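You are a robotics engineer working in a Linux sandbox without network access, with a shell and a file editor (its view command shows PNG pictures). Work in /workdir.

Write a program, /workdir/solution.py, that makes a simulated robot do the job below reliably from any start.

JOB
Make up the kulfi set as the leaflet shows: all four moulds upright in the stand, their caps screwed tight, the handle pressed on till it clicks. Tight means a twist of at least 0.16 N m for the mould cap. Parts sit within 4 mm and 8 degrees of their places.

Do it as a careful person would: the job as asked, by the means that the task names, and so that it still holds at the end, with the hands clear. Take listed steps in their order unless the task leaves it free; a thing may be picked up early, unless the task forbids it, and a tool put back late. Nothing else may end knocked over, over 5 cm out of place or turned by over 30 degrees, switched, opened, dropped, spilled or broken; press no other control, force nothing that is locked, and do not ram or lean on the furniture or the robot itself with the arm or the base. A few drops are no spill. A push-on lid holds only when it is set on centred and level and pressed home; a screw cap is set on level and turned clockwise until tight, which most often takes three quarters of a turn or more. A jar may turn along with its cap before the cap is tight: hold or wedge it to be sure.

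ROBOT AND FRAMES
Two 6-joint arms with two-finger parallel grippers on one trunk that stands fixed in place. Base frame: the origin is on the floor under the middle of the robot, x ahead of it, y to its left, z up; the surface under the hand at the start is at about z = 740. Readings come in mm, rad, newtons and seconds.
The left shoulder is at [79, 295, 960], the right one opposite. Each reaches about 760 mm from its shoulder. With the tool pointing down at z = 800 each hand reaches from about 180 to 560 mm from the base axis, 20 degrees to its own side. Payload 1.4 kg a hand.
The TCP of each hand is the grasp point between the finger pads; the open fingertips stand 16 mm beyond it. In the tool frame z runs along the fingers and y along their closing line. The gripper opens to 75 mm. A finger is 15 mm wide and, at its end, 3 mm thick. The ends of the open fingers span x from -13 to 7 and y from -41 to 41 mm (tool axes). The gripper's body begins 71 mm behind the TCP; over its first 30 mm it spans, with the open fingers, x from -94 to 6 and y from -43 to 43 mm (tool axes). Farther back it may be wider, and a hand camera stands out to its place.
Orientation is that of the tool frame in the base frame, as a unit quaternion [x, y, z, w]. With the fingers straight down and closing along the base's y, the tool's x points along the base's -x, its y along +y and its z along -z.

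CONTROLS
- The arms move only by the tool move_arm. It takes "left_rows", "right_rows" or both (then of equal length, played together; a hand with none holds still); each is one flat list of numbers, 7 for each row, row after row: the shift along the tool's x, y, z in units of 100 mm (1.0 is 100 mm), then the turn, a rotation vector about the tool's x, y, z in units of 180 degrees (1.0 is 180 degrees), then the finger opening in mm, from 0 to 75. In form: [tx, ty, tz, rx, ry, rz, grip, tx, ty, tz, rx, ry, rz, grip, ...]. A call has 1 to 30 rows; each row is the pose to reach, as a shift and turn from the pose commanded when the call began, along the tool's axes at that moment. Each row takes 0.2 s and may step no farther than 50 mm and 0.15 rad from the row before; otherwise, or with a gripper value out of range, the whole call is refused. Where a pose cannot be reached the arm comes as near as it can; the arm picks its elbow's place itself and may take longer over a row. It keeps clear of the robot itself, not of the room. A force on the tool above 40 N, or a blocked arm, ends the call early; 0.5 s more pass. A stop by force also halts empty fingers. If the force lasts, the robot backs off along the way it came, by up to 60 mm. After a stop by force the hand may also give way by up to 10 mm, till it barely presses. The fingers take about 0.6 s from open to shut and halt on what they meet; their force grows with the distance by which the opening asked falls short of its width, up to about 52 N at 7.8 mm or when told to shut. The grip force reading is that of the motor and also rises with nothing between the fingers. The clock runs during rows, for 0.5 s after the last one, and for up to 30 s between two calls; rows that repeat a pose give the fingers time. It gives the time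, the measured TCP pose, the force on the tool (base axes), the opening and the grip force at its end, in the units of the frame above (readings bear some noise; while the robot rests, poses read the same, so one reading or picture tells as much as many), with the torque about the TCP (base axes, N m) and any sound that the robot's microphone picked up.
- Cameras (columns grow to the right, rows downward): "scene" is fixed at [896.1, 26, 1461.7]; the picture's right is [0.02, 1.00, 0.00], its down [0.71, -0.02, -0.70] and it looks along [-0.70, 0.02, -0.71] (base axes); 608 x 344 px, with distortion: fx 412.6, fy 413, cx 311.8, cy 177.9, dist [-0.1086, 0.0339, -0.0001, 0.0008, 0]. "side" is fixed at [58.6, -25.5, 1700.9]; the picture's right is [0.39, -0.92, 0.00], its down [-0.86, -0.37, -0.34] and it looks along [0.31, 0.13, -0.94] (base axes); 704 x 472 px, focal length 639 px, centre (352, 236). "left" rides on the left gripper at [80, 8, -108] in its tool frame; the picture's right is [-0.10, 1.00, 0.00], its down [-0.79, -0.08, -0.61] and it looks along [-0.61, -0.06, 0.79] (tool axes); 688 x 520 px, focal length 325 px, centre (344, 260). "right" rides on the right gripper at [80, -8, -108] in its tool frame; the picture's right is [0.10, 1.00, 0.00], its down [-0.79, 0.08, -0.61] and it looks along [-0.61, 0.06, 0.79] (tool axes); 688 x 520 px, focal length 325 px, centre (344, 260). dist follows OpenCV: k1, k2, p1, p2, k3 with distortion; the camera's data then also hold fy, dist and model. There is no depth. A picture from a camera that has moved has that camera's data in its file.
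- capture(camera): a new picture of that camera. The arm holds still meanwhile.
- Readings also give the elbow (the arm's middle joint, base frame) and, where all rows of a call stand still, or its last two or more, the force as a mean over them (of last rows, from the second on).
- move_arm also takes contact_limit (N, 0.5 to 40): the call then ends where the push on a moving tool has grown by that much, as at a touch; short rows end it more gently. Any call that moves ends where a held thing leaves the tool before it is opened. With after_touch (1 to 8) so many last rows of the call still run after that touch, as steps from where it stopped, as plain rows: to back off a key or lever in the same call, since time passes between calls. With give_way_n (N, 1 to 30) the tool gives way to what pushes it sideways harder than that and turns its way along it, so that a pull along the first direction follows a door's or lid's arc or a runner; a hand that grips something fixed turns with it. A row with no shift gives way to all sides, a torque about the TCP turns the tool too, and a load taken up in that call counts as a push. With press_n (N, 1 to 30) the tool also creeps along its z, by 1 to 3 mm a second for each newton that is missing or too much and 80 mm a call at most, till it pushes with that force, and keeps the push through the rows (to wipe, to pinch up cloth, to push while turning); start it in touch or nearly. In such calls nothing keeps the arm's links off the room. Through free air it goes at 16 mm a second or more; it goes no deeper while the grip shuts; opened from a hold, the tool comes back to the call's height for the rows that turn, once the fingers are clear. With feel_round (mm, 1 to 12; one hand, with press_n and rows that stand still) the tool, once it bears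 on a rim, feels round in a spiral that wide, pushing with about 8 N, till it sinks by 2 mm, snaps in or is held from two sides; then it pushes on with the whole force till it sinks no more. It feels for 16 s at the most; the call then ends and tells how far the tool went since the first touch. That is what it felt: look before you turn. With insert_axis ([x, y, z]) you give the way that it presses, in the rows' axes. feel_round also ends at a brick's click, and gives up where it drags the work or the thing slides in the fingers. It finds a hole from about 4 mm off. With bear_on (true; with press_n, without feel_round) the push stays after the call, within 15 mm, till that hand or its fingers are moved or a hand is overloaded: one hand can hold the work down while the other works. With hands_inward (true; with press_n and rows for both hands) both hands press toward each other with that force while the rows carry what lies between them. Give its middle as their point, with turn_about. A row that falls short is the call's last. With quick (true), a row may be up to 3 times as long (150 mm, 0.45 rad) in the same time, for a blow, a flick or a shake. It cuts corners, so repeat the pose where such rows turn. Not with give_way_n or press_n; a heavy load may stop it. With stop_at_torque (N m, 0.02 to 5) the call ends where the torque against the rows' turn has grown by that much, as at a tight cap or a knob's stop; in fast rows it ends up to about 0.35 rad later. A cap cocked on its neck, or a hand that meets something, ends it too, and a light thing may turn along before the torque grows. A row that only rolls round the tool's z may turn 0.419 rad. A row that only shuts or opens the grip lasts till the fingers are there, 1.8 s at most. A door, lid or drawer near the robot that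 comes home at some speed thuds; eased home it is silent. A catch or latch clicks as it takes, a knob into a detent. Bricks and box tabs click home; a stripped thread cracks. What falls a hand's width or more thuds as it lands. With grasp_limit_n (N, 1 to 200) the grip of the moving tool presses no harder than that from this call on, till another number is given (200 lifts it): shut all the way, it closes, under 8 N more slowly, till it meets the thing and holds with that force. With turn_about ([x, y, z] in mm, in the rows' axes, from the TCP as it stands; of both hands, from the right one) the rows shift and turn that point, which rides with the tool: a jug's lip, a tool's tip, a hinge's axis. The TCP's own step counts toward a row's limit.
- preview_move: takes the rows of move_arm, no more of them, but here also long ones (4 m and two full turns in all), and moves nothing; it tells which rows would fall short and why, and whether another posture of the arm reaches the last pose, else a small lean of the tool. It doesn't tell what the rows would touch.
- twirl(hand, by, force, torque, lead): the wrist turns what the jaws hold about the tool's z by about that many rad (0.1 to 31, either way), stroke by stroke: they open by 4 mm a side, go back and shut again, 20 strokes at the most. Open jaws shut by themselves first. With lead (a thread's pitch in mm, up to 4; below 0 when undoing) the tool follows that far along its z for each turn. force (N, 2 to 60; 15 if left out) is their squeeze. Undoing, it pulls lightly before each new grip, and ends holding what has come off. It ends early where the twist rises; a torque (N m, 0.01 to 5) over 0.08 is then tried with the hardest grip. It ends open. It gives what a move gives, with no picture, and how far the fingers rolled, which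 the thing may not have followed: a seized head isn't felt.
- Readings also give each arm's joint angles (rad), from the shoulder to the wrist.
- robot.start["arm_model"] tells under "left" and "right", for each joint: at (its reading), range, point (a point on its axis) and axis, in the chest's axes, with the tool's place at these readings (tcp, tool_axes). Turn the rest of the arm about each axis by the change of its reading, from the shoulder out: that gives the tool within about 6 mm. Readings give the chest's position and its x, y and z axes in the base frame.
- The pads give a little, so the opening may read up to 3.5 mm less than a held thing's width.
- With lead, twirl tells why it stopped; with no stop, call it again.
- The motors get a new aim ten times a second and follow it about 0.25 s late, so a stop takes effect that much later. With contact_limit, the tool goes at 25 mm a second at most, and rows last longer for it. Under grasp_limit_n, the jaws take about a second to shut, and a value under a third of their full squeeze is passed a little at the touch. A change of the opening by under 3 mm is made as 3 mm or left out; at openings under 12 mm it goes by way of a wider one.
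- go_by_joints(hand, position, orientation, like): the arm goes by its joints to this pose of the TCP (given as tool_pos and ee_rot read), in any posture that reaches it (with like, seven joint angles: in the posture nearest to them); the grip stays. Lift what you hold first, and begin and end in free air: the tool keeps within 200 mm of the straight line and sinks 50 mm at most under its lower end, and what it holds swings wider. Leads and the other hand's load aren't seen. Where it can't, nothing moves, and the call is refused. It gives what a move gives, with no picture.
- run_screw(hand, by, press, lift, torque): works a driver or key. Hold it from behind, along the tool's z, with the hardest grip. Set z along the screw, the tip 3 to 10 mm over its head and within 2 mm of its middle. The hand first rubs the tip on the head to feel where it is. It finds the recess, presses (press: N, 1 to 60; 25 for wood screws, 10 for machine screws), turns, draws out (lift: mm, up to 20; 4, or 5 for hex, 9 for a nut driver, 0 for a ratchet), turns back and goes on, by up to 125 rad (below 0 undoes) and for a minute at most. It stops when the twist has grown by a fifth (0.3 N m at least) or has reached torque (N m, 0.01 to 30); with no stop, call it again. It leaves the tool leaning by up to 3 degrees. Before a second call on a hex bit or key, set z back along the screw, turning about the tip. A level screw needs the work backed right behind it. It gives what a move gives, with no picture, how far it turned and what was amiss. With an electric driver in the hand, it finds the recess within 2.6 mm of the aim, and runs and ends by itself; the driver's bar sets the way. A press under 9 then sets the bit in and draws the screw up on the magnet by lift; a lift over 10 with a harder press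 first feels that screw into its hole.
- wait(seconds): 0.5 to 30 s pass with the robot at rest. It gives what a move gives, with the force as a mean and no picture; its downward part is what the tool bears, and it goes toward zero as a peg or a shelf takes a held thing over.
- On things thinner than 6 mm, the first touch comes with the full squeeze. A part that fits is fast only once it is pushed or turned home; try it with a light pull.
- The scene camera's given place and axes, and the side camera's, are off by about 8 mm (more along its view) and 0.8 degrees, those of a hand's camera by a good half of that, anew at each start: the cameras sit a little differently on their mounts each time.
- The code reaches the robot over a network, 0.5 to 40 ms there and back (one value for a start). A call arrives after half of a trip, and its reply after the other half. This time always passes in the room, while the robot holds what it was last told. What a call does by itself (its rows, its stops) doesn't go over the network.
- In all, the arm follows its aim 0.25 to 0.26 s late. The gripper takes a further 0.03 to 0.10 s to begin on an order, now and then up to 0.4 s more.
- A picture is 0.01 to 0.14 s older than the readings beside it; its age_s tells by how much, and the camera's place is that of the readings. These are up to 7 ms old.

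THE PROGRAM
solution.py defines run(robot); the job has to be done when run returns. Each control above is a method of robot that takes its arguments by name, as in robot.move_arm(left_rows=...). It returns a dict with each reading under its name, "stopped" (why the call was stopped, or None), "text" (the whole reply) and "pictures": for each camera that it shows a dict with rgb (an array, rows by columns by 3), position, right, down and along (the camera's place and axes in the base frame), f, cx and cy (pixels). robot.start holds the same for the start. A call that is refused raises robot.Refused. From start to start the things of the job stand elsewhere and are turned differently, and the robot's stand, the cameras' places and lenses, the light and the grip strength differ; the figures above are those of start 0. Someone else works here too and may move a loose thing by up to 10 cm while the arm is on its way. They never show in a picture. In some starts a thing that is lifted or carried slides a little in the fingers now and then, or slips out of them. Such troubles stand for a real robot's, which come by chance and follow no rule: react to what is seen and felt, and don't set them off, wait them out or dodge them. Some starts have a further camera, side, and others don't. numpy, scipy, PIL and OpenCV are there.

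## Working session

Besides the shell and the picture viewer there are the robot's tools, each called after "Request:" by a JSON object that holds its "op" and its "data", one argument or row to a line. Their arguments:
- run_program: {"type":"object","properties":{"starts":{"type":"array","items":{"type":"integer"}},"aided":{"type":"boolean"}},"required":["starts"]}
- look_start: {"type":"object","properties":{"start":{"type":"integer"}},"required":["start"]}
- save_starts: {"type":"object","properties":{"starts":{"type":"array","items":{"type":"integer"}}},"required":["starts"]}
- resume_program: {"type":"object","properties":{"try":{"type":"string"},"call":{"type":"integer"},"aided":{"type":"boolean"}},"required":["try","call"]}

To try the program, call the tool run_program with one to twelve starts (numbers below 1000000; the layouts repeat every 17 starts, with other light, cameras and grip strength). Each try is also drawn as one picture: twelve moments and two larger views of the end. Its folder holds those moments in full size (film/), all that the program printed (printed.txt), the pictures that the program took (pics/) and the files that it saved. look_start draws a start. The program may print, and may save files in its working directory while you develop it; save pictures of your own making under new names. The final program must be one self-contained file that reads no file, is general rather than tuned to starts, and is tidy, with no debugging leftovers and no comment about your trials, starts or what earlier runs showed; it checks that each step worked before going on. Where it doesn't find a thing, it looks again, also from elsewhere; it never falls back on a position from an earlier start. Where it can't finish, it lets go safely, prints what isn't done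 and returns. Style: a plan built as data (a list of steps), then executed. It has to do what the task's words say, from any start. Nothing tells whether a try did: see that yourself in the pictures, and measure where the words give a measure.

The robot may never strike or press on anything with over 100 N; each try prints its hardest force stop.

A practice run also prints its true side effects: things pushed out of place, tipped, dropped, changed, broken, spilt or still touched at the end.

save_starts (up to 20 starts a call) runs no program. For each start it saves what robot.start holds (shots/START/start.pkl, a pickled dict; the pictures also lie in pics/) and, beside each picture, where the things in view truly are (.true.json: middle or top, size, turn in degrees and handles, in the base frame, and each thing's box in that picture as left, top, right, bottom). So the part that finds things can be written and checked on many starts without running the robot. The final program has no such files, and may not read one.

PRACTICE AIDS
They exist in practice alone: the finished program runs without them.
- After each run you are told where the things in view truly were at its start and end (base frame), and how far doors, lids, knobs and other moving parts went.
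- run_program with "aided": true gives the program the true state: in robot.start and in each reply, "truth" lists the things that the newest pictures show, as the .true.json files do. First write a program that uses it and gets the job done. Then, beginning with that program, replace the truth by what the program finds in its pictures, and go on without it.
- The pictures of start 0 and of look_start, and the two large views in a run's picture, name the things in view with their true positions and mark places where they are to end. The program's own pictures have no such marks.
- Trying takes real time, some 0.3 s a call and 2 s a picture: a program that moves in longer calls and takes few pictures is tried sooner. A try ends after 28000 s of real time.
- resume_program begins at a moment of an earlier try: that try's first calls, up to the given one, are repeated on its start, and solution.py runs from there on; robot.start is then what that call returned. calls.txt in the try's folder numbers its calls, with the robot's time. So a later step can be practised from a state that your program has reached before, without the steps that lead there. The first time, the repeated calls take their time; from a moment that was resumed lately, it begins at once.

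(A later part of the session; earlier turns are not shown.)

```bash
cd /workdir && cat src/40_arm*
```

```text
# ---------------------------------------------------------------- an arm and its camera

OPEN = 75.0
ROW_MM, ROW_RAD, MOST_ROWS = 40.0, 0.13, 28
# A small, dying tremor that leaves each joint in the middle of its friction.
TREMOR = np.outer([(1 - i / 10) * (-1) ** i for i in range(10)], [7, 14, -14, 14, 10, 10]) * 1e-3
MOST_TRIM = 0.03


class Failed(Exception):
    """A step did not work out."""


def camera_mount(side):
    axes = [[-0.0975 * side, -0.7869, -0.6093], [0.9952, -0.0773 * side, -0.0594 * side], [0, -0.6122, 0.7906]]
    return pose(Rotation.from_matrix(axes).as_matrix(), (79.5, 7.8 * side, -108.2))


class Arm:
    """Moves one arm in true, calibrated poses and takes pictures with its camera.

    The joints are soft springs with friction: trim is how far their aims lie beyond the posture
    that is wanted. held is a part, posed in the tool's frame. Both arms share the newest reply.
    """

    def __init__(self, robot, name, reply):
        self.robot, self.name, self.side, self.reply = robot, name, SIDES[name], reply
        self.forget()
        self.command, self.trim, self.grip, self.held = self.read_pose(), np.zeros(6), OPEN, None

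    def forget(self):
        """Drops the calibration."""
        self.error, self.error_covariance = ERROR_MEAN, np.diag(ERROR_SPREAD**2)
        self.mount, self.sightings = camera_mount(self.side), []

    # readings
    def reading(self, key):
        return np.array(self.reply[f"{self.name}_{key}"], float)

    def read_pose(self):
        T = forward(self.side, self.reading("joint angles")[[0, 1, 3, 4, 5, 6]])[0]
        return pose(T[:3, :3], self.reading("tool_pos"))

    def joints(self):
        return inverse(self.side, self.read_pose())[0]

    def opening(self):
        return float(self.reading("grip_width"))

    def tool(self, q=None):
        return true_tool(self.side, self.joints() if q is None else q, self.error)

    def holding(self):
        """Where the held part is, in the base frame."""
        return self.tool() @ self.held.pose

    def balls(self, q, opening):
        """Centres and radii of balls that cover the hand, the wrist and the forearm at these joints."""
        _, (_, elbow, forearm, wrist), pitch = forward(self.side, q)
        hand = hand_balls(self.side, round(opening))
        links = np.array([wrist, wrist - 45 * pitch[:, 0], *np.linspace(forearm, elbow, 4)])
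        return np.vstack([apply(self.tool(q), hand[:, :3]), links]), np.r_[hand[:, 3], [45] * len(links)]

    def gap_to(self, other, q, other_q=None):
        """The gap between this arm and the other one, at these joints. Fingers may come nearer to fingers."""
        here, radii = self.balls(q, self.grip)
        there, others = other.balls(other.joints() if other_q is None else other_q, other.grip)
        return (cdist(here, there) - radii[:, None] - others + 10 * np.outer(radii == 0, others == 0)).min()

    def solve(self, T, rounds=3):
        """The joint readings at which the tool truly is at T, and the room left to the limits."""
        aim = T
        for _ in range(rounds):
            q = inverse(self.side, aim)[0]
            aim = forward(self.side, q)[0] @ inv(self.tool(q)) @ T
        return inverse(self.side, aim)

    # motion
    def send(self, aims, **options):
        """Plays poses (as the joints read them) as rows."""
        for first in range(0, len(aims), MOST_ROWS):
            part = aims[first:first + MOST_ROWS]
            steps = [untwist(inv(self.command) @ T) for T in part]
            rows = [float(v) for s in steps for v in (*s[:3] / 100, *s[3:] / np.pi, self.grip)]
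            self.reply.update(self.robot.move_arm(**{f"{self.name}_rows": rows}, **options))
            trouble = self.reply["stopped"] or ("out of reach" if "out of reach" in self.reply["text"] else None)
            if trouble:
                self.command, self.trim = self.read_pose(), np.zeros(6)
                self.reply.update({f"{name} is lost": True for name in SIDES})
                raise Failed(f"the {self.name} arm stopped: {trouble}")
            self.command = part[-1]

    def play(self, postures, mm=ROW_MM, rad=ROW_RAD, rest=0):
        """Moves the aim straight from posture to posture in short enough rows, then rests for some rows."""
        rows, last = [], self.command
        for aim in (forward(self.side, q)[0] for q in postures):
            step = untwist(inv(last) @ aim)
            n = max(1, int(np.ceil(max(norm(step[:3]) / mm, norm(step[3:]) / rad))))
            rows += [last @ twist(step * (i + 1) / n) for i in range(n)]
            last = aim
        self.send(rows + [last] * rest)

    def aim_for(self, T, force=(0, 0, 0)):
        """The joints' aims that bring the tool to a true pose and make it push there with a force."""
        q, room = self.solve(T)
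        if room < 0:
            raise Failed(f"the {self.name} arm cannot reach {T[:3, 3].round()}")
        return q + self.trim + deflection(self.side, q, force)

    def line(self, *goals, force=(0, 0, 0), **pace):
        """Moves the tool in straight lines through true poses."""
        self.play([self.aim_for(T, force) for T in goals], **pace)

    def follow(self, path):
        """Moves through postures, straight in joint space."""
        self.trim = np.zeros(6)
        self.play(between([self.joints()] + path, 0.11), mm=46, rad=0.145, rest=1)

    def tremble(self, T, force=(0, 0, 0)):
        aim = self.aim_for(T, force)
        self.play([aim, *(aim + TREMOR), aim], mm=12, rest=1)

    def settle(self, T, within=0.8, tries=3):
        """Moves gently to T and works the joints' friction out. Tells how far off the tool still rests."""
        for _ in range(tries):
            self.tremble(T)
            off = norm((self.tool() - T)[:3, 3])
            if off < within:
                break
            self.trim = np.clip(self.trim + 0.7 * (self.solve(T)[0] - self.joints()), -MOST_TRIM, MOST_TRIM)
        return off

    def regain(self):
        """After a stop, which leaves the commanded pose unknown, commands the pose that the arm has."""
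        if self.reply.pop(f"{self.name} is lost", False):
            T = self.read_pose()
            self.reply.update(self.robot.go_by_joints(
                hand=self.name, position=T[:3, 3].tolist(), orientation=Rotation.from_matrix(T[:3, :3]).as_quat().tolist(),
                like=self.reading("joint angles").tolist()))
            self.command, self.trim = T, np.zeros(6)

    def set_grip(self, opening, squeeze=200):
        self.grip = float(opening)
        self.send([self.command] * 3, grasp_limit_n=squeeze)

    # camera
    def look(self):
        picture = Picture(self.robot.capture(camera=self.name)["pictures"][self.name], on_hand=True)
        picture.camera = self.tool() @ self.mount
        picture.own_parts = gripper_parts(inv(self.mount), self.opening())
        return picture

    def fit_mount(self, pictures):
        """Tells the tool's errors from the camera mount's, which sightings only give together, by the fingers' outline."""
        both = twist(self.error[12:18]) @ self.mount
        likely = inv(twist(ERROR_MEAN[12:18])) @ both
        layout = lambda x: [gripper_parts(inv(likely @ twist(x)), self.opening(), 1)] * len(pictures)
        self.mount = likely @ twist(Fit(pictures, layout, [1.0] * 3 + [0.003] * 3, (8, 5, 3, 3)).x)
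        self.error[12:18] = untwist(both @ inv(self.mount))

    def camera_doubt(self, q):
        """Covariance of the camera's pose at these joints, in its own frame."""
        base = inv(self.tool(q) @ self.mount)
        J = np.array([untwist(base @ true_tool(self.side, q, self.error + d) @ self.mount) * 100
                      for d in np.diag(ERROR_SPREAD / 100)]).T / ERROR_SPREAD
        return J @ self.error_covariance @ J.T + np.diag([0.7] * 3 + [0.002] * 3) ** 2

    def add_sighting(self, camera, covariance):
        """Notes the measured pose of the camera with the arm as it stands."""
        floor = np.diag([0.4] * 3 + [0.0015] * 3) ** 2
        self.sightings.append((self.joints(), inv(camera), np.linalg.inv(np.linalg.cholesky(covariance + floor))))

    def fit_errors(self):
        def misses(z):
            error = ERROR_MEAN + z * ERROR_SPREAD
            return np.concatenate([z] + [white @ untwist(seen @ true_tool(self.side, q, error) @ self.mount)
                                         for q, seen, white in self.sightings])

        result = least_squares(misses, (self.error - ERROR_MEAN) / ERROR_SPREAD, loss="soft_l1", f_scale=2.0, max_nfev=12)
        self.error = ERROR_MEAN + result.x * ERROR_SPREAD
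        self.error_covariance = np.linalg.inv(result.jac.T @ result.jac) * np.outer(ERROR_SPREAD, ERROR_SPREAD)
```

```bash
cd /workdir && cat src/50_world*
```

```text
# ---------------------------------------------------------------- the table, and ways to handle what is on it

def grasps(height, behind, *leans):
    """Tool poses in a part's frame: aimed at a height on its axis, leaning from that axis by so many degrees."""
    return [pose(ry(-lean * DEG) @ DOWN, (0, 0, height)) @ shift(0, 0, -behind) for lean in leans]


# How a part is taken: the opening before, the widths and the squeeze when it is held, and the grasps
# for fitting it to the stand and for only carrying it, the handiest first.
Grip = collections.namedtuple("Grip", "opening widths squeeze fitting carrying")
GRIPS = {MOULD: Grip(62, (32, 44), 35, grasps(82, 6, 63, 70, 75, 56, -50),
                     grasps(82, 6, 83, -83, 70, 100, -100, -65, 56, 115, -115, -50)),
         CAP: Grip(64, (43, 50), 200, grasps(8, 10.5, 0), grasps(8, 10.5, 0, 15, -15, -25, 28, -34, 38, 50, 62)),
         HANDLE: Grip(46, (9, 29), 200, grasps(85, 6, -55, 62, -65, 72),
                      grasps(45, 6, 87, -87, 70, -70, 105, -105, 55, -55, 120, -120) + grasps(85, 6, 87, -87, 120, -120)),
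         STAND: Grip(30, (3, 21), 200, [], grasps(47, 14, 10, 20, 30, 0))}
SPINS = np.arange(0, 360, 15) * DEG
# The height of a part's lower end over the stand's foot, when it is home and when it just begins to enter.
HOME = {MOULD: CUP_FLOOR, CAP: 88.5, HANDLE: RING_TOP}
ENTRY = {MOULD: RING_TOP, CAP: 100.5, HANDLE: PEG_TOP}
APPROACH, HOVER, RUN_UP = 45.0, 15.0, 16.0
WORK_DISTANCE, MOST_LEAN = 336.0, 5.0

Hold = collections.namedtuple("Hold", "cost arm pick")
Shove = collections.namedtuple("Shove", "cost arm start step")


class Part:
    """A thing of the kit. home tells that it has been screwed tight or has clicked on."""

    def __init__(self, shape, T):
        self.shape, self.pose, self.home = shape, T, False

    def middle(self):
        return apply(self.pose, self.shape.centre)


def cost_of(hold):
    return hold.cost if hold else np.inf


def lying(shape, xy, turn, floor=BOARD_Z):
    """The pose of a part at rest on a level surface."""
    tilt, height = RESTING[shape]
    return pose(rz(turn) @ ry(tilt), (*xy, floor + height)) @ shift(-shape.centre)


def travel_in(shape):
    """From how far above its home a part is brought straight down."""
    return ENTRY[shape] - HOME[shape] + HOVER


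def backed(T, distance=APPROACH):
    return T @ shift(0, 0, -distance)


def aligned(tool, held, goal):
    """The tool pose next to this one that lays the axis of the held part on that of the goal."""
    now = tool @ held
    return pose(swing(now[:3, 2], goal[:3, 2]), goal[:3, 3]) @ shift(-now[:3, 3]) @ tool


def strain(arm, T):
    """A small cost for a wrist that is bent or rolled far from its middle."""
    q = inverse(arm.side, T)[0]
    return 0.2 * (q[4] - np.pi / 2) ** 2 + 0.05 * q[5] ** 2


def trunk_gap(points):
    return np.min([corner_gap(np.maximum(low - points, points - high)) for low, high in TRUNK], 0)


def work_centre(arms):
    return np.mean([arm_base(arm.side) + arm.error[:3] for arm in arms], 0)[:2] + (WORK_DISTANCE, 0)


def skew(T):
    """How far the stand is turned from having its rings square to the robot."""
    return (heading(T) + 45 * DEG) % (90 * DEG) - 45 * DEG


def misplacement(arms, T):
    """How far the stand at pose T is from standing flat where the hands can work each ring together. Up to 1 will do."""
    return norm(np.r_[(T[:2, 3] - work_centre(arms)) / (28, 25), skew(T) / (6 * DEG), angle(T[:3, 2], UP) / (2.5 * DEG)])


class World:
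    """The board, the stand, the loose parts, and the parts fitted to the stand by (shape, ring).

    mishaps are the tool poses at which a step has failed.
    """

    def __init__(self, board, stand):
        self.board, self.stand = Part(BOARD, board), Part(STAND, stand)
        self.loose, self.fitted, self.mishaps = [], {}, []

    def parts(self, without=()):
        return [part for part in (self.stand, *self.loose, *self.fitted.values()) if part not in without]

    def backdrop(self, *without):
        bodies = [part for part in (self.board, *self.parts()) if part not in without]
        return [(TABLE, np.eye(4), 0), (BAR, np.eye(4), 0)] + [(part.shape, part.pose, 0) for part in bodies]

    def seat(self, shape, ring, heights=HOME):
        return self.stand.pose @ shift(*(MIDDLE if ring is None else RINGS[ring]), heights[shape])

    def in_ring(self, ring):
        """The mould in a ring and the cap on it, as far as they are there."""
        return [self.fitted[shape, ring] for shape in (MOULD, CAP) if (shape, ring) in self.fitted]

    def lean(self, ring):
        """How far to the side of its place the mouth of a mould is."""
        top = self.in_ring(ring)[-1]
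        return (apply(top.pose, (0, 0, ENTRY[CAP] - HOME[top.shape])) - self.seat(CAP, ring)[:3, 3]) * (1, 1, 0)

    def askew(self):
        return [ring for ring in range(4) if self.in_ring(ring) and norm(self.lean(ring)) > MOST_LEAN]

    def move(self, part, T):
        step = T @ inv(part.pose)
        for each in [part, *(self.fitted.values() if part is self.stand else ())]:
            each.pose = step @ each.pose

    def beyond_board(self, points):
        return (abs(apply(inv(self.board.pose), points)[..., :2]) - BOARD_HALF).max(-1)

    def toward_leaflet(self, points):
        """How far points lie beyond the board's far edge."""
        return apply(inv(self.board.pose), points)[..., 0] - BOARD_HALF[0]

    def floor(self, points, margin=3):
        return np.where(self.beyond_board(points) < margin, BOARD_Z, TABLE_Z)

    # clearance
    def gaps(self, points, radii=0.0, without=()):
        """How far each ball is from the robot's trunk, the leaflet, the chocks and the parts.

        The leaflet leans back somewhere beyond the board, so that room is shunned rather than barred.
        """
        on_board = apply(inv(self.board.pose), points)
        leaflet = (11 + 0.5 * on_board[:, 2] - self.toward_leaflet(points)) * 0.89
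        leaflet = np.maximum(leaflet, 7.5 + 0.15 * leaflet) - radii
        gaps = [trunk_gap(points) - 4, norm(on_board[:, None] - CHOCKS, axis=2).min(1) - 3]
        for part in self.parts(without):
            if norm(points - part.middle(), axis=1).min() < part.shape.radius + 80:
                gaps.append(part.shape.gap(apply(inv(part.pose), points)))
        return np.minimum(np.min(gaps, 0) - radii, np.maximum(leaflet, 1.4 + 0.02 * leaflet))

    def clearance(self, arm, q, opening, held=None, without=()):
        """The least gap round the hand, the wrist and a held part. The floor may come a little nearer."""
        T, as_read, (points, radii) = arm.tool(q), forward(arm.side, q)[0], arm.balls(q, opening)
        if held:
            skin = apply(T @ held.pose, held.shape.points[::7])
            points, radii = np.vstack([points, skin]), np.r_[radii, np.zeros(len(skin))]
        return np.min([self.gaps(points, radii, without), points[:, 2] - self.floor(points) + 5 - radii,
                       trunk_gap(apply(as_read @ inv(T), points)) - 8 - radii])

    def risk(self, arm, poses, opening, without=()):
        """Grows where reach or clearance is tight in these poses, or the first is near a mishap; infinite if barred."""
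        if min(inverse(arm.side, T)[1] for T in poses) < -0.15:
            return np.inf
        worst = 0.0
        for T in poses:
            q, room = arm.solve(T, 1)
            gap = self.clearance(arm, q, opening, without=without) if room > 0.09 else -1
            if gap < 1:
                return np.inf
            worst = max(worst, ramp(room, 0.4, 0.09) ** 2 + 2 * ramp(gap, 9, 1) ** 2)
        apart = [norm(untwist(inv(T) @ poses[0]) / ([40] * 3 + [0.35] * 3)) for T in self.mishaps]
        return worst + 0.6 * ramp(np.array(apart), 1, 0).sum()

    def route(self, arm, goal, other):
        """Postures that take the arm to a goal posture over everything and past the other arm, lifting from the shoulder."""
        start, best = arm.joints(), (-np.inf, None)
        lifted = lambda q, by: q - by * np.eye(6)[1]
        clear = lambda q: min(self.clearance(arm, q, arm.opening(), arm.held), arm.gap_to(other, q))
        ends = clear(start), clear(goal)
        for first, last in sorted(itertools.product((0, 0.14, 0.3, 0.5), repeat=2), key=sum):
            path = [lifted(start, first), lifted(goal, last), goal]
            spare = min(clear(q) - min(25, ends[0] + 60 * norm(q - start), ends[1] + 60 * norm(q - goal))
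                        for q in between([start] + path, 0.05))
            if spare > -2:
                return path
            best = max(best, (spare, path), key=lambda option: option[0])
        if best[0] < -18:
            raise Failed(f"no free way for the {arm.name} arm")
        return best[1]

    # grasps
    def best_spin(self, arm, shape, T, grasp, entry=0.0, without=()):
        """Cost and tool pose of the best way round for a grasp on a part at T, which it enters from entry above."""
        best = (np.inf, None)
        for spin in SPINS[::6] if shape is STAND else SPINS:
            tool = T @ pose(rz(spin), np.zeros(3)) @ grasp
            level = abs(tool[2, 1]) if abs(T[2, 2]) < 0.6 else 0.0
            if tool[2, 2] < -0.2 and level < 0.55:
                poses = [tool, backed(tool), backed(tool, 15)] + [raised(tool, h) for h in (entry / 2, entry) if entry]
                cost = self.risk(arm, poses, GRIPS[shape].opening, without) + 3 * level**2 + strain(arm, tool)
                best = min(best, (cost, tool), key=lambda option: option[0])
        return best

    def transfer(self, arms, part, goal, choice, entry=0.0, at=None):
        """The best Hold, from a choice of grasps, that takes a part (as it lies, or from at) to a goal, or None."""
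        holds = []
        for arm, (rank, grasp) in itertools.product(arms, enumerate(choice)):
            least = min([hold.cost for hold in holds], default=np.inf) - 0.08 * rank
            if least > 0:
                cost, pick = self.best_spin(arm, part.shape, part.pose if at is None else at, grasp, without=[part])
                if cost < least:
                    cost += self.best_spin(arm, part.shape, goal, grasp, entry, [part])[0]
                    holds.append(Hold(cost + 0.08 * rank, arm, pick))
        return min((hold for hold in holds if hold.cost < np.inf), key=lambda hold: hold.cost, default=None)

    def fitting(self, arms, part, ring, at=None):
        shape = part.shape
        return self.transfer(arms, part, self.seat(shape, ring), GRIPS[shape].fitting, travel_in(shape), at)

    def shoves(self, arms, part):
        """The ways to push a part with the shut fingertips, past everything, to where it can be taken."""
        shape, middle = part.shape, part.middle()
        skin = apply(part.pose, shape.points)
        for turn in heading(part.pose, 2) + SPINS[::2]:
            way = rz(turn)[:, 0]
            behind = skin[skin @ way < (skin @ way).min() + 4].mean(0) - RUN_UP * way
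            behind[2] = max(self.floor(behind, 15), self.floor(middle)) + 21
            starts = [(self.risk(arm, [T, backed(T)], 0), arm, T) for arm in arms for roll in SPINS[::6] for lean in (0, 20, -20, 40, -40)
                      for T in [pose(rz(turn) @ rx(lean * DEG) @ rz(roll) @ DOWN, behind)]]
            starts = sorted((start for start in starts if start[0] < np.inf), key=lambda start: start[0])[:8]
            for distance in range(15, 121, 15) if starts else []:
                moved, end = skin[::3] + distance * way, shift(distance * way) @ part.pose
                if min(self.gaps(moved, without=[part]).min(), (moved[:, 2] - self.floor(moved)).min()) < -7:
                    break
                step, askance = (distance + RUN_UP) * way, abs(np.cross(way, behind - middle)[2])
                cost = distance / 80 + askance / 50 + cost_of(self.transfer(arms, part, end, GRIPS[shape].carrying, at=end))
                for risk, arm, T in starts if cost < np.inf else []:
                    path = [shift(s * step) @ T for s in np.linspace(0, 1, 7)]
                    yield Shove(cost + risk + self.risk(arm, path, 0, [part]), arm, T, step)

    # free places
    def board_grid(self, margin, pitch):
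        xs, ys = (np.arange(-half, half + 1, pitch) for half in BOARD_HALF - margin)
        return apply(self.board.pose, [(x, y, 0) for x in xs for y in ys])[:, :2]

    def spots(self, part, shunned=None):
        """Poses in which a part could be set aside, the handiest first, away from a shunned pose of the stand."""
        shape, spots = part.shape, []
        if shape is MOULD:
            spots = [lying(shape, apply(self.board.pose, (*at, 0))[:2], heading(self.board.pose)) for at in CRADLES]
            spots = [T for T in spots if all(norm(other.middle() - apply(T, shape.centre)) > 60
                                             for other in self.parts([part]))]
        flat = []
        for xy in self.board_grid(shape.radius + 5, 30):
            side = min(SIDES.values(), key=lambda side: norm(xy - arm_base(side)[:2]))
            out = xy - arm_base(side)[:2]
            for turn in (0,) if shape is CAP else (0, 180, 90, -90):
                T = lying(shape, xy, np.arctan2(out[1], out[0]) + turn * DEG)
                gap = self.gaps(apply(T, shape.points[::5]), without=[part]).min()
                if gap > 15 and (shunned is None or norm(xy - shunned[:2, 3]) > STAND_RADIUS + shape.radius + 25):
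                    flat.append((abs(norm(out) - 330) + 0.1 * norm(xy - part.middle()[:2]) + 4 * max(45 - gap, 0), T))
        return spots + [T for _, T in sorted(flat, key=lambda spot: spot[0])]

    def in_the_way(self, T):
        """The loose parts that would touch the stand at pose T."""
        return [part for part in self.loose
                if norm(apply(inv(T) @ part.pose, part.shape.points)[:, :2], axis=1).min() < STAND_RADIUS + 10]

    def work_places(self, arms):
        """Poses in which the stand would be well placed, the least trouble first."""
        places, chocks = [], apply(self.board.pose, CHOCKS)
        for offset in itertools.product(range(-18, 19, 6), repeat=2):
            T = pose(rz(heading(self.stand.pose) - skew(self.stand.pose)), (*(work_centre(arms) + offset), BOARD_Z))
            on_chock = max(STAND_RADIUS + 15 - norm(chocks - T[:3, 3], axis=1).min(), 0)
            overhang = max(self.beyond_board(T[:3, 3]) + STAND_RADIUS, 0)
            places.append((misplacement(arms, T) ** 2 + 0.1 * on_chock + 0.02 * overhang + 0.2 * len(self.in_the_way(T)), T))
        return [T for _, T in sorted(places, key=lambda place: place[0])]
```

```bash
cd /workdir && cat src/60_workplace*
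```

```text
# ---------------------------------------------------------------- getting about and looking

COUNTS = {CAP: 4, HANDLE: 1, MOULD: 4}
PLACES = [(shape, ring) for shape in (MOULD, CAP) for ring in range(4)] + [(HANDLE, None)]
SIGHT_LINES = unit([(0, -0.38, 1), (0, -0.1, 1), (0.55, -0.25, 1), (-0.55, -0.25, 1)])
SURVEYS = [[(-40, 80), (-20, 260), (100, 170)], [(-120, 150), (40, 20), (120, 320), (-90, 360)]]
# Postures of an arm out of the way: swung outward, stretched, swung inward.
STOWS = np.array([(-0.74, 0.09, 1.65, 1.4, 1.57, 0), (-0.44, 0.59, 1.0, 1.4, 1.57, 0), (0.44, 0.39, 1.26, 1.4, 1.57, 0)])
LEVEL = (8, 8, 1.0, 0.006, 0.006, 0.2)
ANYHOW = (8, 8, 8, 0.25, 0.25, 0.25)
SLIPS = np.array([(0, 0, 0, 0, a, 0) for a in (0.12, -0.12, 0.27, -0.27)]
                 + [(x, 0, z, 0, 0, 0) for x, z in ((6, 0), (-6, 0), (0, 6), (0, -6))])

Overview = collections.namedtuple("Overview", "share camera stow board stand")


def good(fit):
    return fit.share > 0.5 and fit.found > 12


def peak(layer):
    return MAP[np.unravel_index(layer.argmax(), layer.shape)][:2]


class Workplace:
    """Moves the two arms about the table, one at a time, and keeps track of what is on it."""

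    def __init__(self, robot):
        self.robot, self.world = robot, None
        self.troubles = (Failed, robot.Refused, ValueError, ArithmeticError, cv2.error)
        reply = dict(robot.start)
        self.arms = [Arm(robot, name, reply) for name in SIDES]
        self.calibrated = self.surveyed = self.inspected = False

    def other(self, arm):
        return self.arms[arm is self.arms[0]]

    # getting about
    def park(self, *arms, stow=STOWS[0]):
        for arm in arms or self.arms:
            if abs(arm.joints() - stow).max() > 0.1:
                arm.follow(self.world.route(arm, stow, self.other(arm)) if self.world else [stow])

    def travel(self, arm, T, alone=True):
        if alone:
            self.park(self.other(arm))
        q, room = arm.solve(T)
        if room < 0:
            raise Failed(f"the {arm.name} arm cannot reach {T[:3, 3].round()}")
        arm.follow(self.world.route(arm, q, self.other(arm)))

    def viewpoints(self, arm, point, distance, pitches, rolls=(0,), lines=SIGHT_LINES, yaws=(0, -30, 30)):
        """Tool poses, well clear of everything, that put a point into the free half of the hand's picture."""
        out = point - arm_base(arm.side)
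        for line, yaw, pitch, roll in itertools.product(lines, yaws, pitches, rolls):
            R = rz(np.arctan2(out[1], out[0]) + yaw * DEG) @ ry(-pitch * DEG) @ DOWN @ rz(roll * DEG)
            T = pose(R, point - R @ apply(arm.mount, line * distance))
            q, room = arm.solve(T, 1)
            if room > 0.2 and T[2, 3] > BOARD_Z + 95 and self.world.clearance(arm, q, OPEN) > 35:
                yield T

    def view(self, arm, point, distance):
        """Takes a picture of a point from as steeply above as the arm can."""
        for pitch in (-10, 0, 12, 25, 40, -25):
            for T in self.viewpoints(arm, point, distance, [pitch], lines=SIGHT_LINES[:1]):
                self.travel(arm, T)
                return [self.look(arm)]
        return []

    def fit_held(self, pictures, arm):
        """Fits what a hand holds, which may have slid or swung in the fingers."""
        held = arm.held
        fit_from = lambda slip: fit_body(pictures, held.shape, arm.tool() @ twist(slip) @ held.pose,
                                         [4] * 3 + [0.12] * 3, self.world.backdrop(), (14, 8, 4, 3))
        fit = fit_from(np.zeros(6))
        if fit.share < 0.85:
            slipped = max(map(fit_from, SLIPS), key=lambda fit: fit.found)
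            fit = slipped if slipped.found > 1.08 * fit.found else fit
        if not good(fit):
            raise Failed(f"the {held.shape.name} is not in the fingers as it should be")
        held.pose = inv(arm.tool()) @ fit.pose

    def look(self, arm):
        """A picture from the hand, in which what the hand holds is measured afresh."""
        picture = arm.look()
        if arm.held:
            self.fit_held([picture], arm)
            picture.own_parts.append((arm.held.shape, inv(arm.mount) @ arm.held.pose, 0))
        return picture

    def watch(self, worker, yaws=(0, -30, 30)):
        """A picture of the stand from the other hand, which keeps clear of the working one."""
        arm, point = self.other(worker), apply(self.world.stand.pose, (0, 0, RING_TOP))
        views = itertools.chain(*(self.viewpoints(arm, point, distance, (30, 40, 20), lines=SIGHT_LINES[:1], yaws=[yaw])
                                  for yaw in yaws for distance in (320, 380, 440)))
        for goal in (arm.solve(T)[0] for T in views):
            if all(arm.gap_to(worker, q) > 60 for q in between([arm.joints(), goal], 0.15)):
                break
        else:
            raise Failed(f"the {arm.name} arm has no room to watch")
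        if abs(arm.joints() - goal).max() > 0.1:
            arm.follow([goal])
        picture, hand = arm.look(), gripper_parts(worker.tool(), worker.opening())
        picture.own_parts = in_view(picture, ([(worker.held.shape, worker.holding(), 0)] if worker.held else []) + hand)
        return picture

    def pinpoint(self, worker):
        """Measures the held part against the stand itself, in pictures from two sides by the other hand."""
        world = self.world
        pictures = [self.watch(worker, way * np.array([40, 25, 10, -5]) + 10 * worker.side) for way in (1, -1)]
        self.relocate(pictures[-1], world.stand)
        for picture in pictures:
            fit = fit_body([picture], STAND, world.stand.pose, [3] * 3 + [0.015] * 3, world.backdrop(world.stand))
            picture.camera = world.stand.pose @ inv(fit.pose) @ picture.camera
            del picture.own_parts[0]
        self.fit_held(pictures, worker)

    # calibration
    def overview(self, camera, stow):
        """How well the stand shows, and the poses of board and stand, by a fixed camera, itself fitted to the robot's bar."""
        self.park(stow=stow)
        picture = Picture(self.robot.capture(camera=camera)["pictures"][camera], on_hand=False)
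        felt = cv2.blur(picture.from_above(picture.colours[GREEN], BOARD_Z), (2 * BOARD_HALF[::-1] / CELL).astype(int),
                        borderType=cv2.BORDER_CONSTANT)
        board = fit_body([picture], BOARD, shift(*peak(felt), BOARD_Z), (15, 15, 0.1, 1e-4, 1e-4, 0.1),
                         [(TABLE, np.eye(4), 0)], (16, 8, 4, 3)).pose
        stand = self.find_stand([picture], World(board, board))

        def poses(x):
            both = nudge(board, np.r_[x[6:8], 0, 0, 0, x[8]])
            return both, nudge(both @ inv(board) @ stand.pose, np.r_[x[9:11], 0, 0, 0, x[11]])

        def layout(x):
            bodies = [(BAR, np.eye(4), 1), (TABLE, np.eye(4), 0), *zip((BOARD, STAND), poses(x), (1, 1))]
            return [in_view(picture, bodies, picture.camera @ twist(x[:6]))]

        spread = [6, 6, 10] + [0.012] * 3 + [20, 20, 0.03, 4, 4, 0.02]
        share = stand.share if felt.max() > 0.25 and good(stand) else 0.0
        return Overview(share, camera, stow, *poses(Fit([picture], layout, spread, (14, 10, 6, 4, 3, 3)).x))

    def best_overview(self):
        """Tries the fixed cameras, with the arms stowed this way and that, till one has a free view of the stand."""
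        overviews = []
        for camera, stow in itertools.product(sorted(set(self.robot.start["pictures"]) - set(SIDES)), STOWS):
            overviews.append(self.overview(camera, stow))
            if overviews[-1].share > 0.7:
                break
        return max(overviews, key=lambda overview: overview.share)

    def calibrate(self):
        """Measures each arm's errors against the stand, which has to stay put meanwhile."""
        before = self.best_overview()
        if not before.share:
            raise Failed("the kit board and the stand do not show in a fixed camera")
        self.world = World(before.board, before.stand)
        for arm in self.arms:
            self.calibrate_arm(arm)
        if norm((self.overview(before.camera, before.stow).stand - before.stand)[:3, 3]) > 4:
            raise Failed("the stand has moved during the calibration")
        self.calibrated = True

    def calibrate_arm(self, arm):
        arm.forget()
        middle, pictures = self.world.stand.middle(), []
        views = [*self.viewpoints(arm, middle, 220, (-20, 0, 22), (-90, -40, 0, 40, 90)),
                 *self.viewpoints(arm, middle, 300, (-12, 12), (-70, 0, 70)),
                 *self.viewpoints(arm, middle, 240, (42, 58))]
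        views = views[::1 + len(views) // 100]
        postures = [arm.solve(T, 1)[0] for T in views]
        doubt = lambda q: np.diag(arm.camera_doubt(q)) @ ([1] * 3 + [200**2] * 3)
        for _ in range(min(14, len(views))):
            rating = [doubt(q) if pictures else T[2, 3] - 200 * strain(arm, T) for q, T in zip(postures, views)]
            index = int(np.argmax(rating))
            postures.pop(index)
            self.travel(arm, views.pop(index))
            pictures.append(self.sight_stand(arm))
            if len(arm.sightings) == 9:
                return arm.fit_mount(pictures[:6])
        raise Failed(f"the {arm.name} camera does not see the stand well enough")

    def sight_stand(self, arm):
        """Measures the camera's pose from its picture of the stand, and refits the arm's errors."""
        picture = arm.look()
        bodies = [(STAND, self.world.stand.pose, 1)] + self.world.backdrop(self.world.stand)
        root = 3 * np.linalg.cholesky(arm.camera_doubt(arm.joints()))
        layout = lambda x: [in_view(picture, bodies, picture.camera @ twist(root @ x))]
        fit = Fit([picture], layout, np.ones(6), (14, 8, 4, 3))
        if fit.share < 0.75:
            right, down = picture.displacement(layout(np.zeros(6))[0], ORANGE) / picture.focal
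            start = np.linalg.solve(root, (0, 0, 0, down, -right, 0))
            fit = max(fit, Fit([picture], layout, np.ones(6), (24, 16, 12, 8, 4, 3), start), key=lambda f: f.found)
        if fit.share > 0.6 and fit.found > 80:
            arm.add_sighting(picture.camera @ twist(root @ fit.x), root @ fit.covariance @ root.T)
            arm.fit_errors()
        return picture

    # finding things
    def find_stand(self, pictures, world):
        """The best fit of the stand, wherever it is, turned as nearly as may be as it was."""
        orange = np.max([picture.from_above(picture.colours[ORANGE], BOARD_Z + 15) for picture in pictures], 0)
        orange *= world.toward_leaflet(MAP) < 40
        xy, best = peak(cv2.GaussianBlur(orange * (world.beyond_board(MAP) < 100), (0, 0), 45 / CELL)), None
        pictures = sorted(pictures, key=lambda picture: norm(picture.camera[:2, 3] - xy))[:4]
        for offset in (0, 0), (-22, 0), (22, 0), (0, 22), (0, -22):
            for turn in np.array([0, 18, -18, 36, -36]) * DEG:
                trial = World(world.board.pose, world.stand.pose)
                trial.fitted = {place: Part(part.shape, part.pose) for place, part in world.fitted.items()}
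                trial.move(trial.stand, lying(STAND, xy + offset, heading(world.stand.pose) + turn))
                fit = fit_body(pictures, STAND, trial.stand.pose, (15, 15, 0.1, 1e-4, 1e-4, 0.15),
                               trial.backdrop(trial.stand), (16, 14, 8, 5, 3, 3))
                best = max(best or fit, fit, key=lambda f: f.found + f.inner)
            if best.share > 0.7:
                break
        if not world.fitted and best.share < 0.7 and len(pictures) > 1:
            best = fit_body(pictures, STAND, best.pose, ANYHOW, world.backdrop(world.stand), (16, 12, 8, 5, 3, 3))
        return best

    def refit(self, pictures, part, spread, spans=(16, 8, 4, 3)):
        """Corrects a part's pose from pictures. Tells whether it showed where it was thought to be."""
        fit = fit_body(pictures, part.shape, part.pose, spread, self.world.backdrop(part), spans)
        if good(fit):
            self.world.move(part, fit.pose)
        return good(fit)

    def fit_loose(self, pictures, shape, T, *without):
        """Fits a loose part near pose T as lying flat and, where that is in doubt, as propped up in any way."""
        world, backdrop, middle = self.world, self.world.backdrop(*without), apply(T, shape.centre)
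        upright, floor = T[2, 2] > 0.8, world.floor(middle)
        turn = heading(T, 0 if upright else 2)
        flat = fit_body(pictures, shape, pose(rz(turn), (*middle[:2], floor)) if upright else lying(shape, middle[:2], turn, floor),
                        LEVEL, backdrop)
        starts = [T, flat.pose]
        if -0.5 * shape.radius < world.beyond_board(middle) < shape.radius + 5:
            outward = unit([world.beyond_board(middle + step) - world.beyond_board(middle) for step in np.eye(3)])
            starts.append(nudge(lying(shape, middle[:2], turn), np.r_[-3 * UP, 0.35 * np.cross(UP, outward)], shape.centre))
        elif flat.share > 0.65 and angle(T[:3, 2], flat.pose[:3, 2]) < 15 * DEG:
            return flat
        best = flat
        for start in starts:
            fit = fit_body(pictures, shape, start, ANYHOW, backdrop, (16, 12, 8, 5, 3, 3))
            skin = apply(fit.pose, shape.points)
            sunk = max((world.floor(skin, -3) - skin[:, 2]).max(), 0)
            fit.pose = raised(fit.pose, sunk)
            if sunk < 8 and fit.found > max(1.12 * flat.found, best.found):
                best = fit
        return best

    def relocate(self, picture, part):
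        """Corrects the pose of a loose part or the stand from a close picture, or fails if it has gone."""
        world = self.world
        if part is world.stand and world.fitted:
            world.move(part, lying(STAND, part.pose[:2, 3], heading(part.pose)))
            fit = fit_body([picture], STAND, part.pose, LEVEL, world.backdrop(part))
        else:
            fit = self.fit_loose([picture], part.shape, part.pose, part)
        if not good(fit):
            raise Failed(f"the {part.shape.name} is not where it was")
        world.move(part, fit.pose)

    def evidence(self, pictures, shape):
        """How well the pictures agree that something unknown of this shape's colour fills each cell over the table."""
        world = self.world
        known = [(BAR, np.eye(4), 0)] + [(part.shape, part.pose, 0) for part in world.parts()]
        cells = MAP[:, :, None] + np.outer(LAYERS, UP)
        shown, telling = np.sum([picture.votes(known, shape.colour, cells.reshape(len(MAP), -1, 3)) for picture in pictures], 0)
        agreed = ramp(shown / (telling + 0.25), 0.35, 0.85).reshape(cells.shape[:3])
        likely = np.interp(world.beyond_board(cells), (-5, 10, 160, 170), (1, 0.65, 0.65, 0) if shape is MOULD else (1, 1, 1, 0))
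        return agreed * likely * ramp(world.toward_leaflet(cells), 150, 20) * (cells[..., 2] >= world.floor(cells, -3))

    def find_alike(self, pictures, shape, count):
        """The poses of up to so many loose parts of a shape. Off the board, where look-alikes are, the test is stricter."""
        world, fits = self.world, []
        for T in itertools.islice(search(self.evidence(pictures, shape), world.floor(MAP), shape), 10 + 2 * count):
            nearest = sorted(pictures, key=lambda picture: norm(picture.camera[:2, 3] - T[:2, 3]))[:4]
            starts = [T] if shape is CAP else [T, nudge(T, np.r_[0, 0, 0, np.pi * T[:3, 0]], shape.centre)]
            fit = max((self.fit_loose(nearest, shape, start) for start in starts), key=lambda fit: fit.found)
            middle = apply(fit.pose, shape.centre)
            rivals = [other for other in fits if norm(apply(other.pose, shape.centre) - middle) < 30]
            if (fit.share > 0.55 + 0.2 * ramp(world.beyond_board(middle), 0, 25) and fit.found > 25
                    and all(fit.found > other.found for other in rivals)):
                fits = sorted([fit] + [other for other in fits if other not in rivals], key=lambda fit: -fit.share)
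            if len(fits) >= count and fits[count - 1].share > 0.7:
                break
        return [fit.pose for fit in fits[:count]]

    def find_loose(self, pictures):
        """Finds the parts that are not on the stand. Tells whether all of them showed."""
        world = self.world
        for shape, count in COUNTS.items():
            missing = count - sum(part.shape is shape for part in world.fitted.values())
            world.loose += [Part(shape, T) for T in self.find_alike(pictures, shape, missing)] if missing else []
        return len(world.loose) + len(world.fitted) == len(PLACES)

    def fit_lean(self, pictures, shape, ring):
        """The pose of a mould in a ring, or of its cap. It has some play, and leans far if it has hopped out of its cup."""
        world, pivot = self.world, (0, 0, RING_TOP - HOME[shape])
        backdrop, seat = world.backdrop(*world.in_ring(ring)), world.seat(shape, ring)
        starts = [seat] + [nudge(seat, np.r_[4 * UP, tilt * rz(turn)[:, 0]], pivot) for tilt in (0.13, 0.32) for turn in SPINS[::2]]
        start = max(starts, key=lambda T: presence(pictures, shape, T, backdrop) - 0.8 * angle(T[:3, 2], seat[:3, 2]) ** 0.5)
        return fit_body(pictures, shape, start, (0.7, 0.7, 2, 0.06, 0.06, 1e-3), backdrop, (12, 8, 4, 3), pivot).pose

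    def find_fitted(self, pictures):
        """Brings up to date which parts sit on the stand. A cap hides its mould, but tells that it is there."""
        world = self.world
        for shape, ring in reversed(PLACES):
            part = world.fitted.pop((shape, ring), None) or Part(shape, None)
            capped = (CAP, ring) in world.fitted
            part.pose = world.seat(shape, ring) if capped or shape is HANDLE else self.fit_lean(pictures, shape, ring)
            if capped or presence(pictures, shape, part.pose, world.backdrop()) > 0.6:
                world.fitted[shape, ring] = part

    def survey(self):
        """Looks over the table and finds everything; if something is missing, from more places."""
        world, pictures = self.world, []
        for points in SURVEYS:
            for arm in self.arms:
                arm.grip = OPEN
                for x, y in points:
                    pictures += self.view(arm, apply(world.board.pose, (x, arm.side * y, 0)), 320)
            world.loose = []
            self.refit(pictures, world.board, (10, 10, 0.1, 1e-4, 1e-4, 0.02))
            if not self.refit(pictures, world.stand, LEVEL):
                stand = self.find_stand(pictures, world)
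                if not good(stand):
                    continue
                world.move(world.stand, stand.pose)
            self.find_fitted(pictures)
            self.surveyed = True
            if self.find_loose(pictures):
                return
        if not self.surveyed:
            raise Failed("the stand is not to be seen")
```

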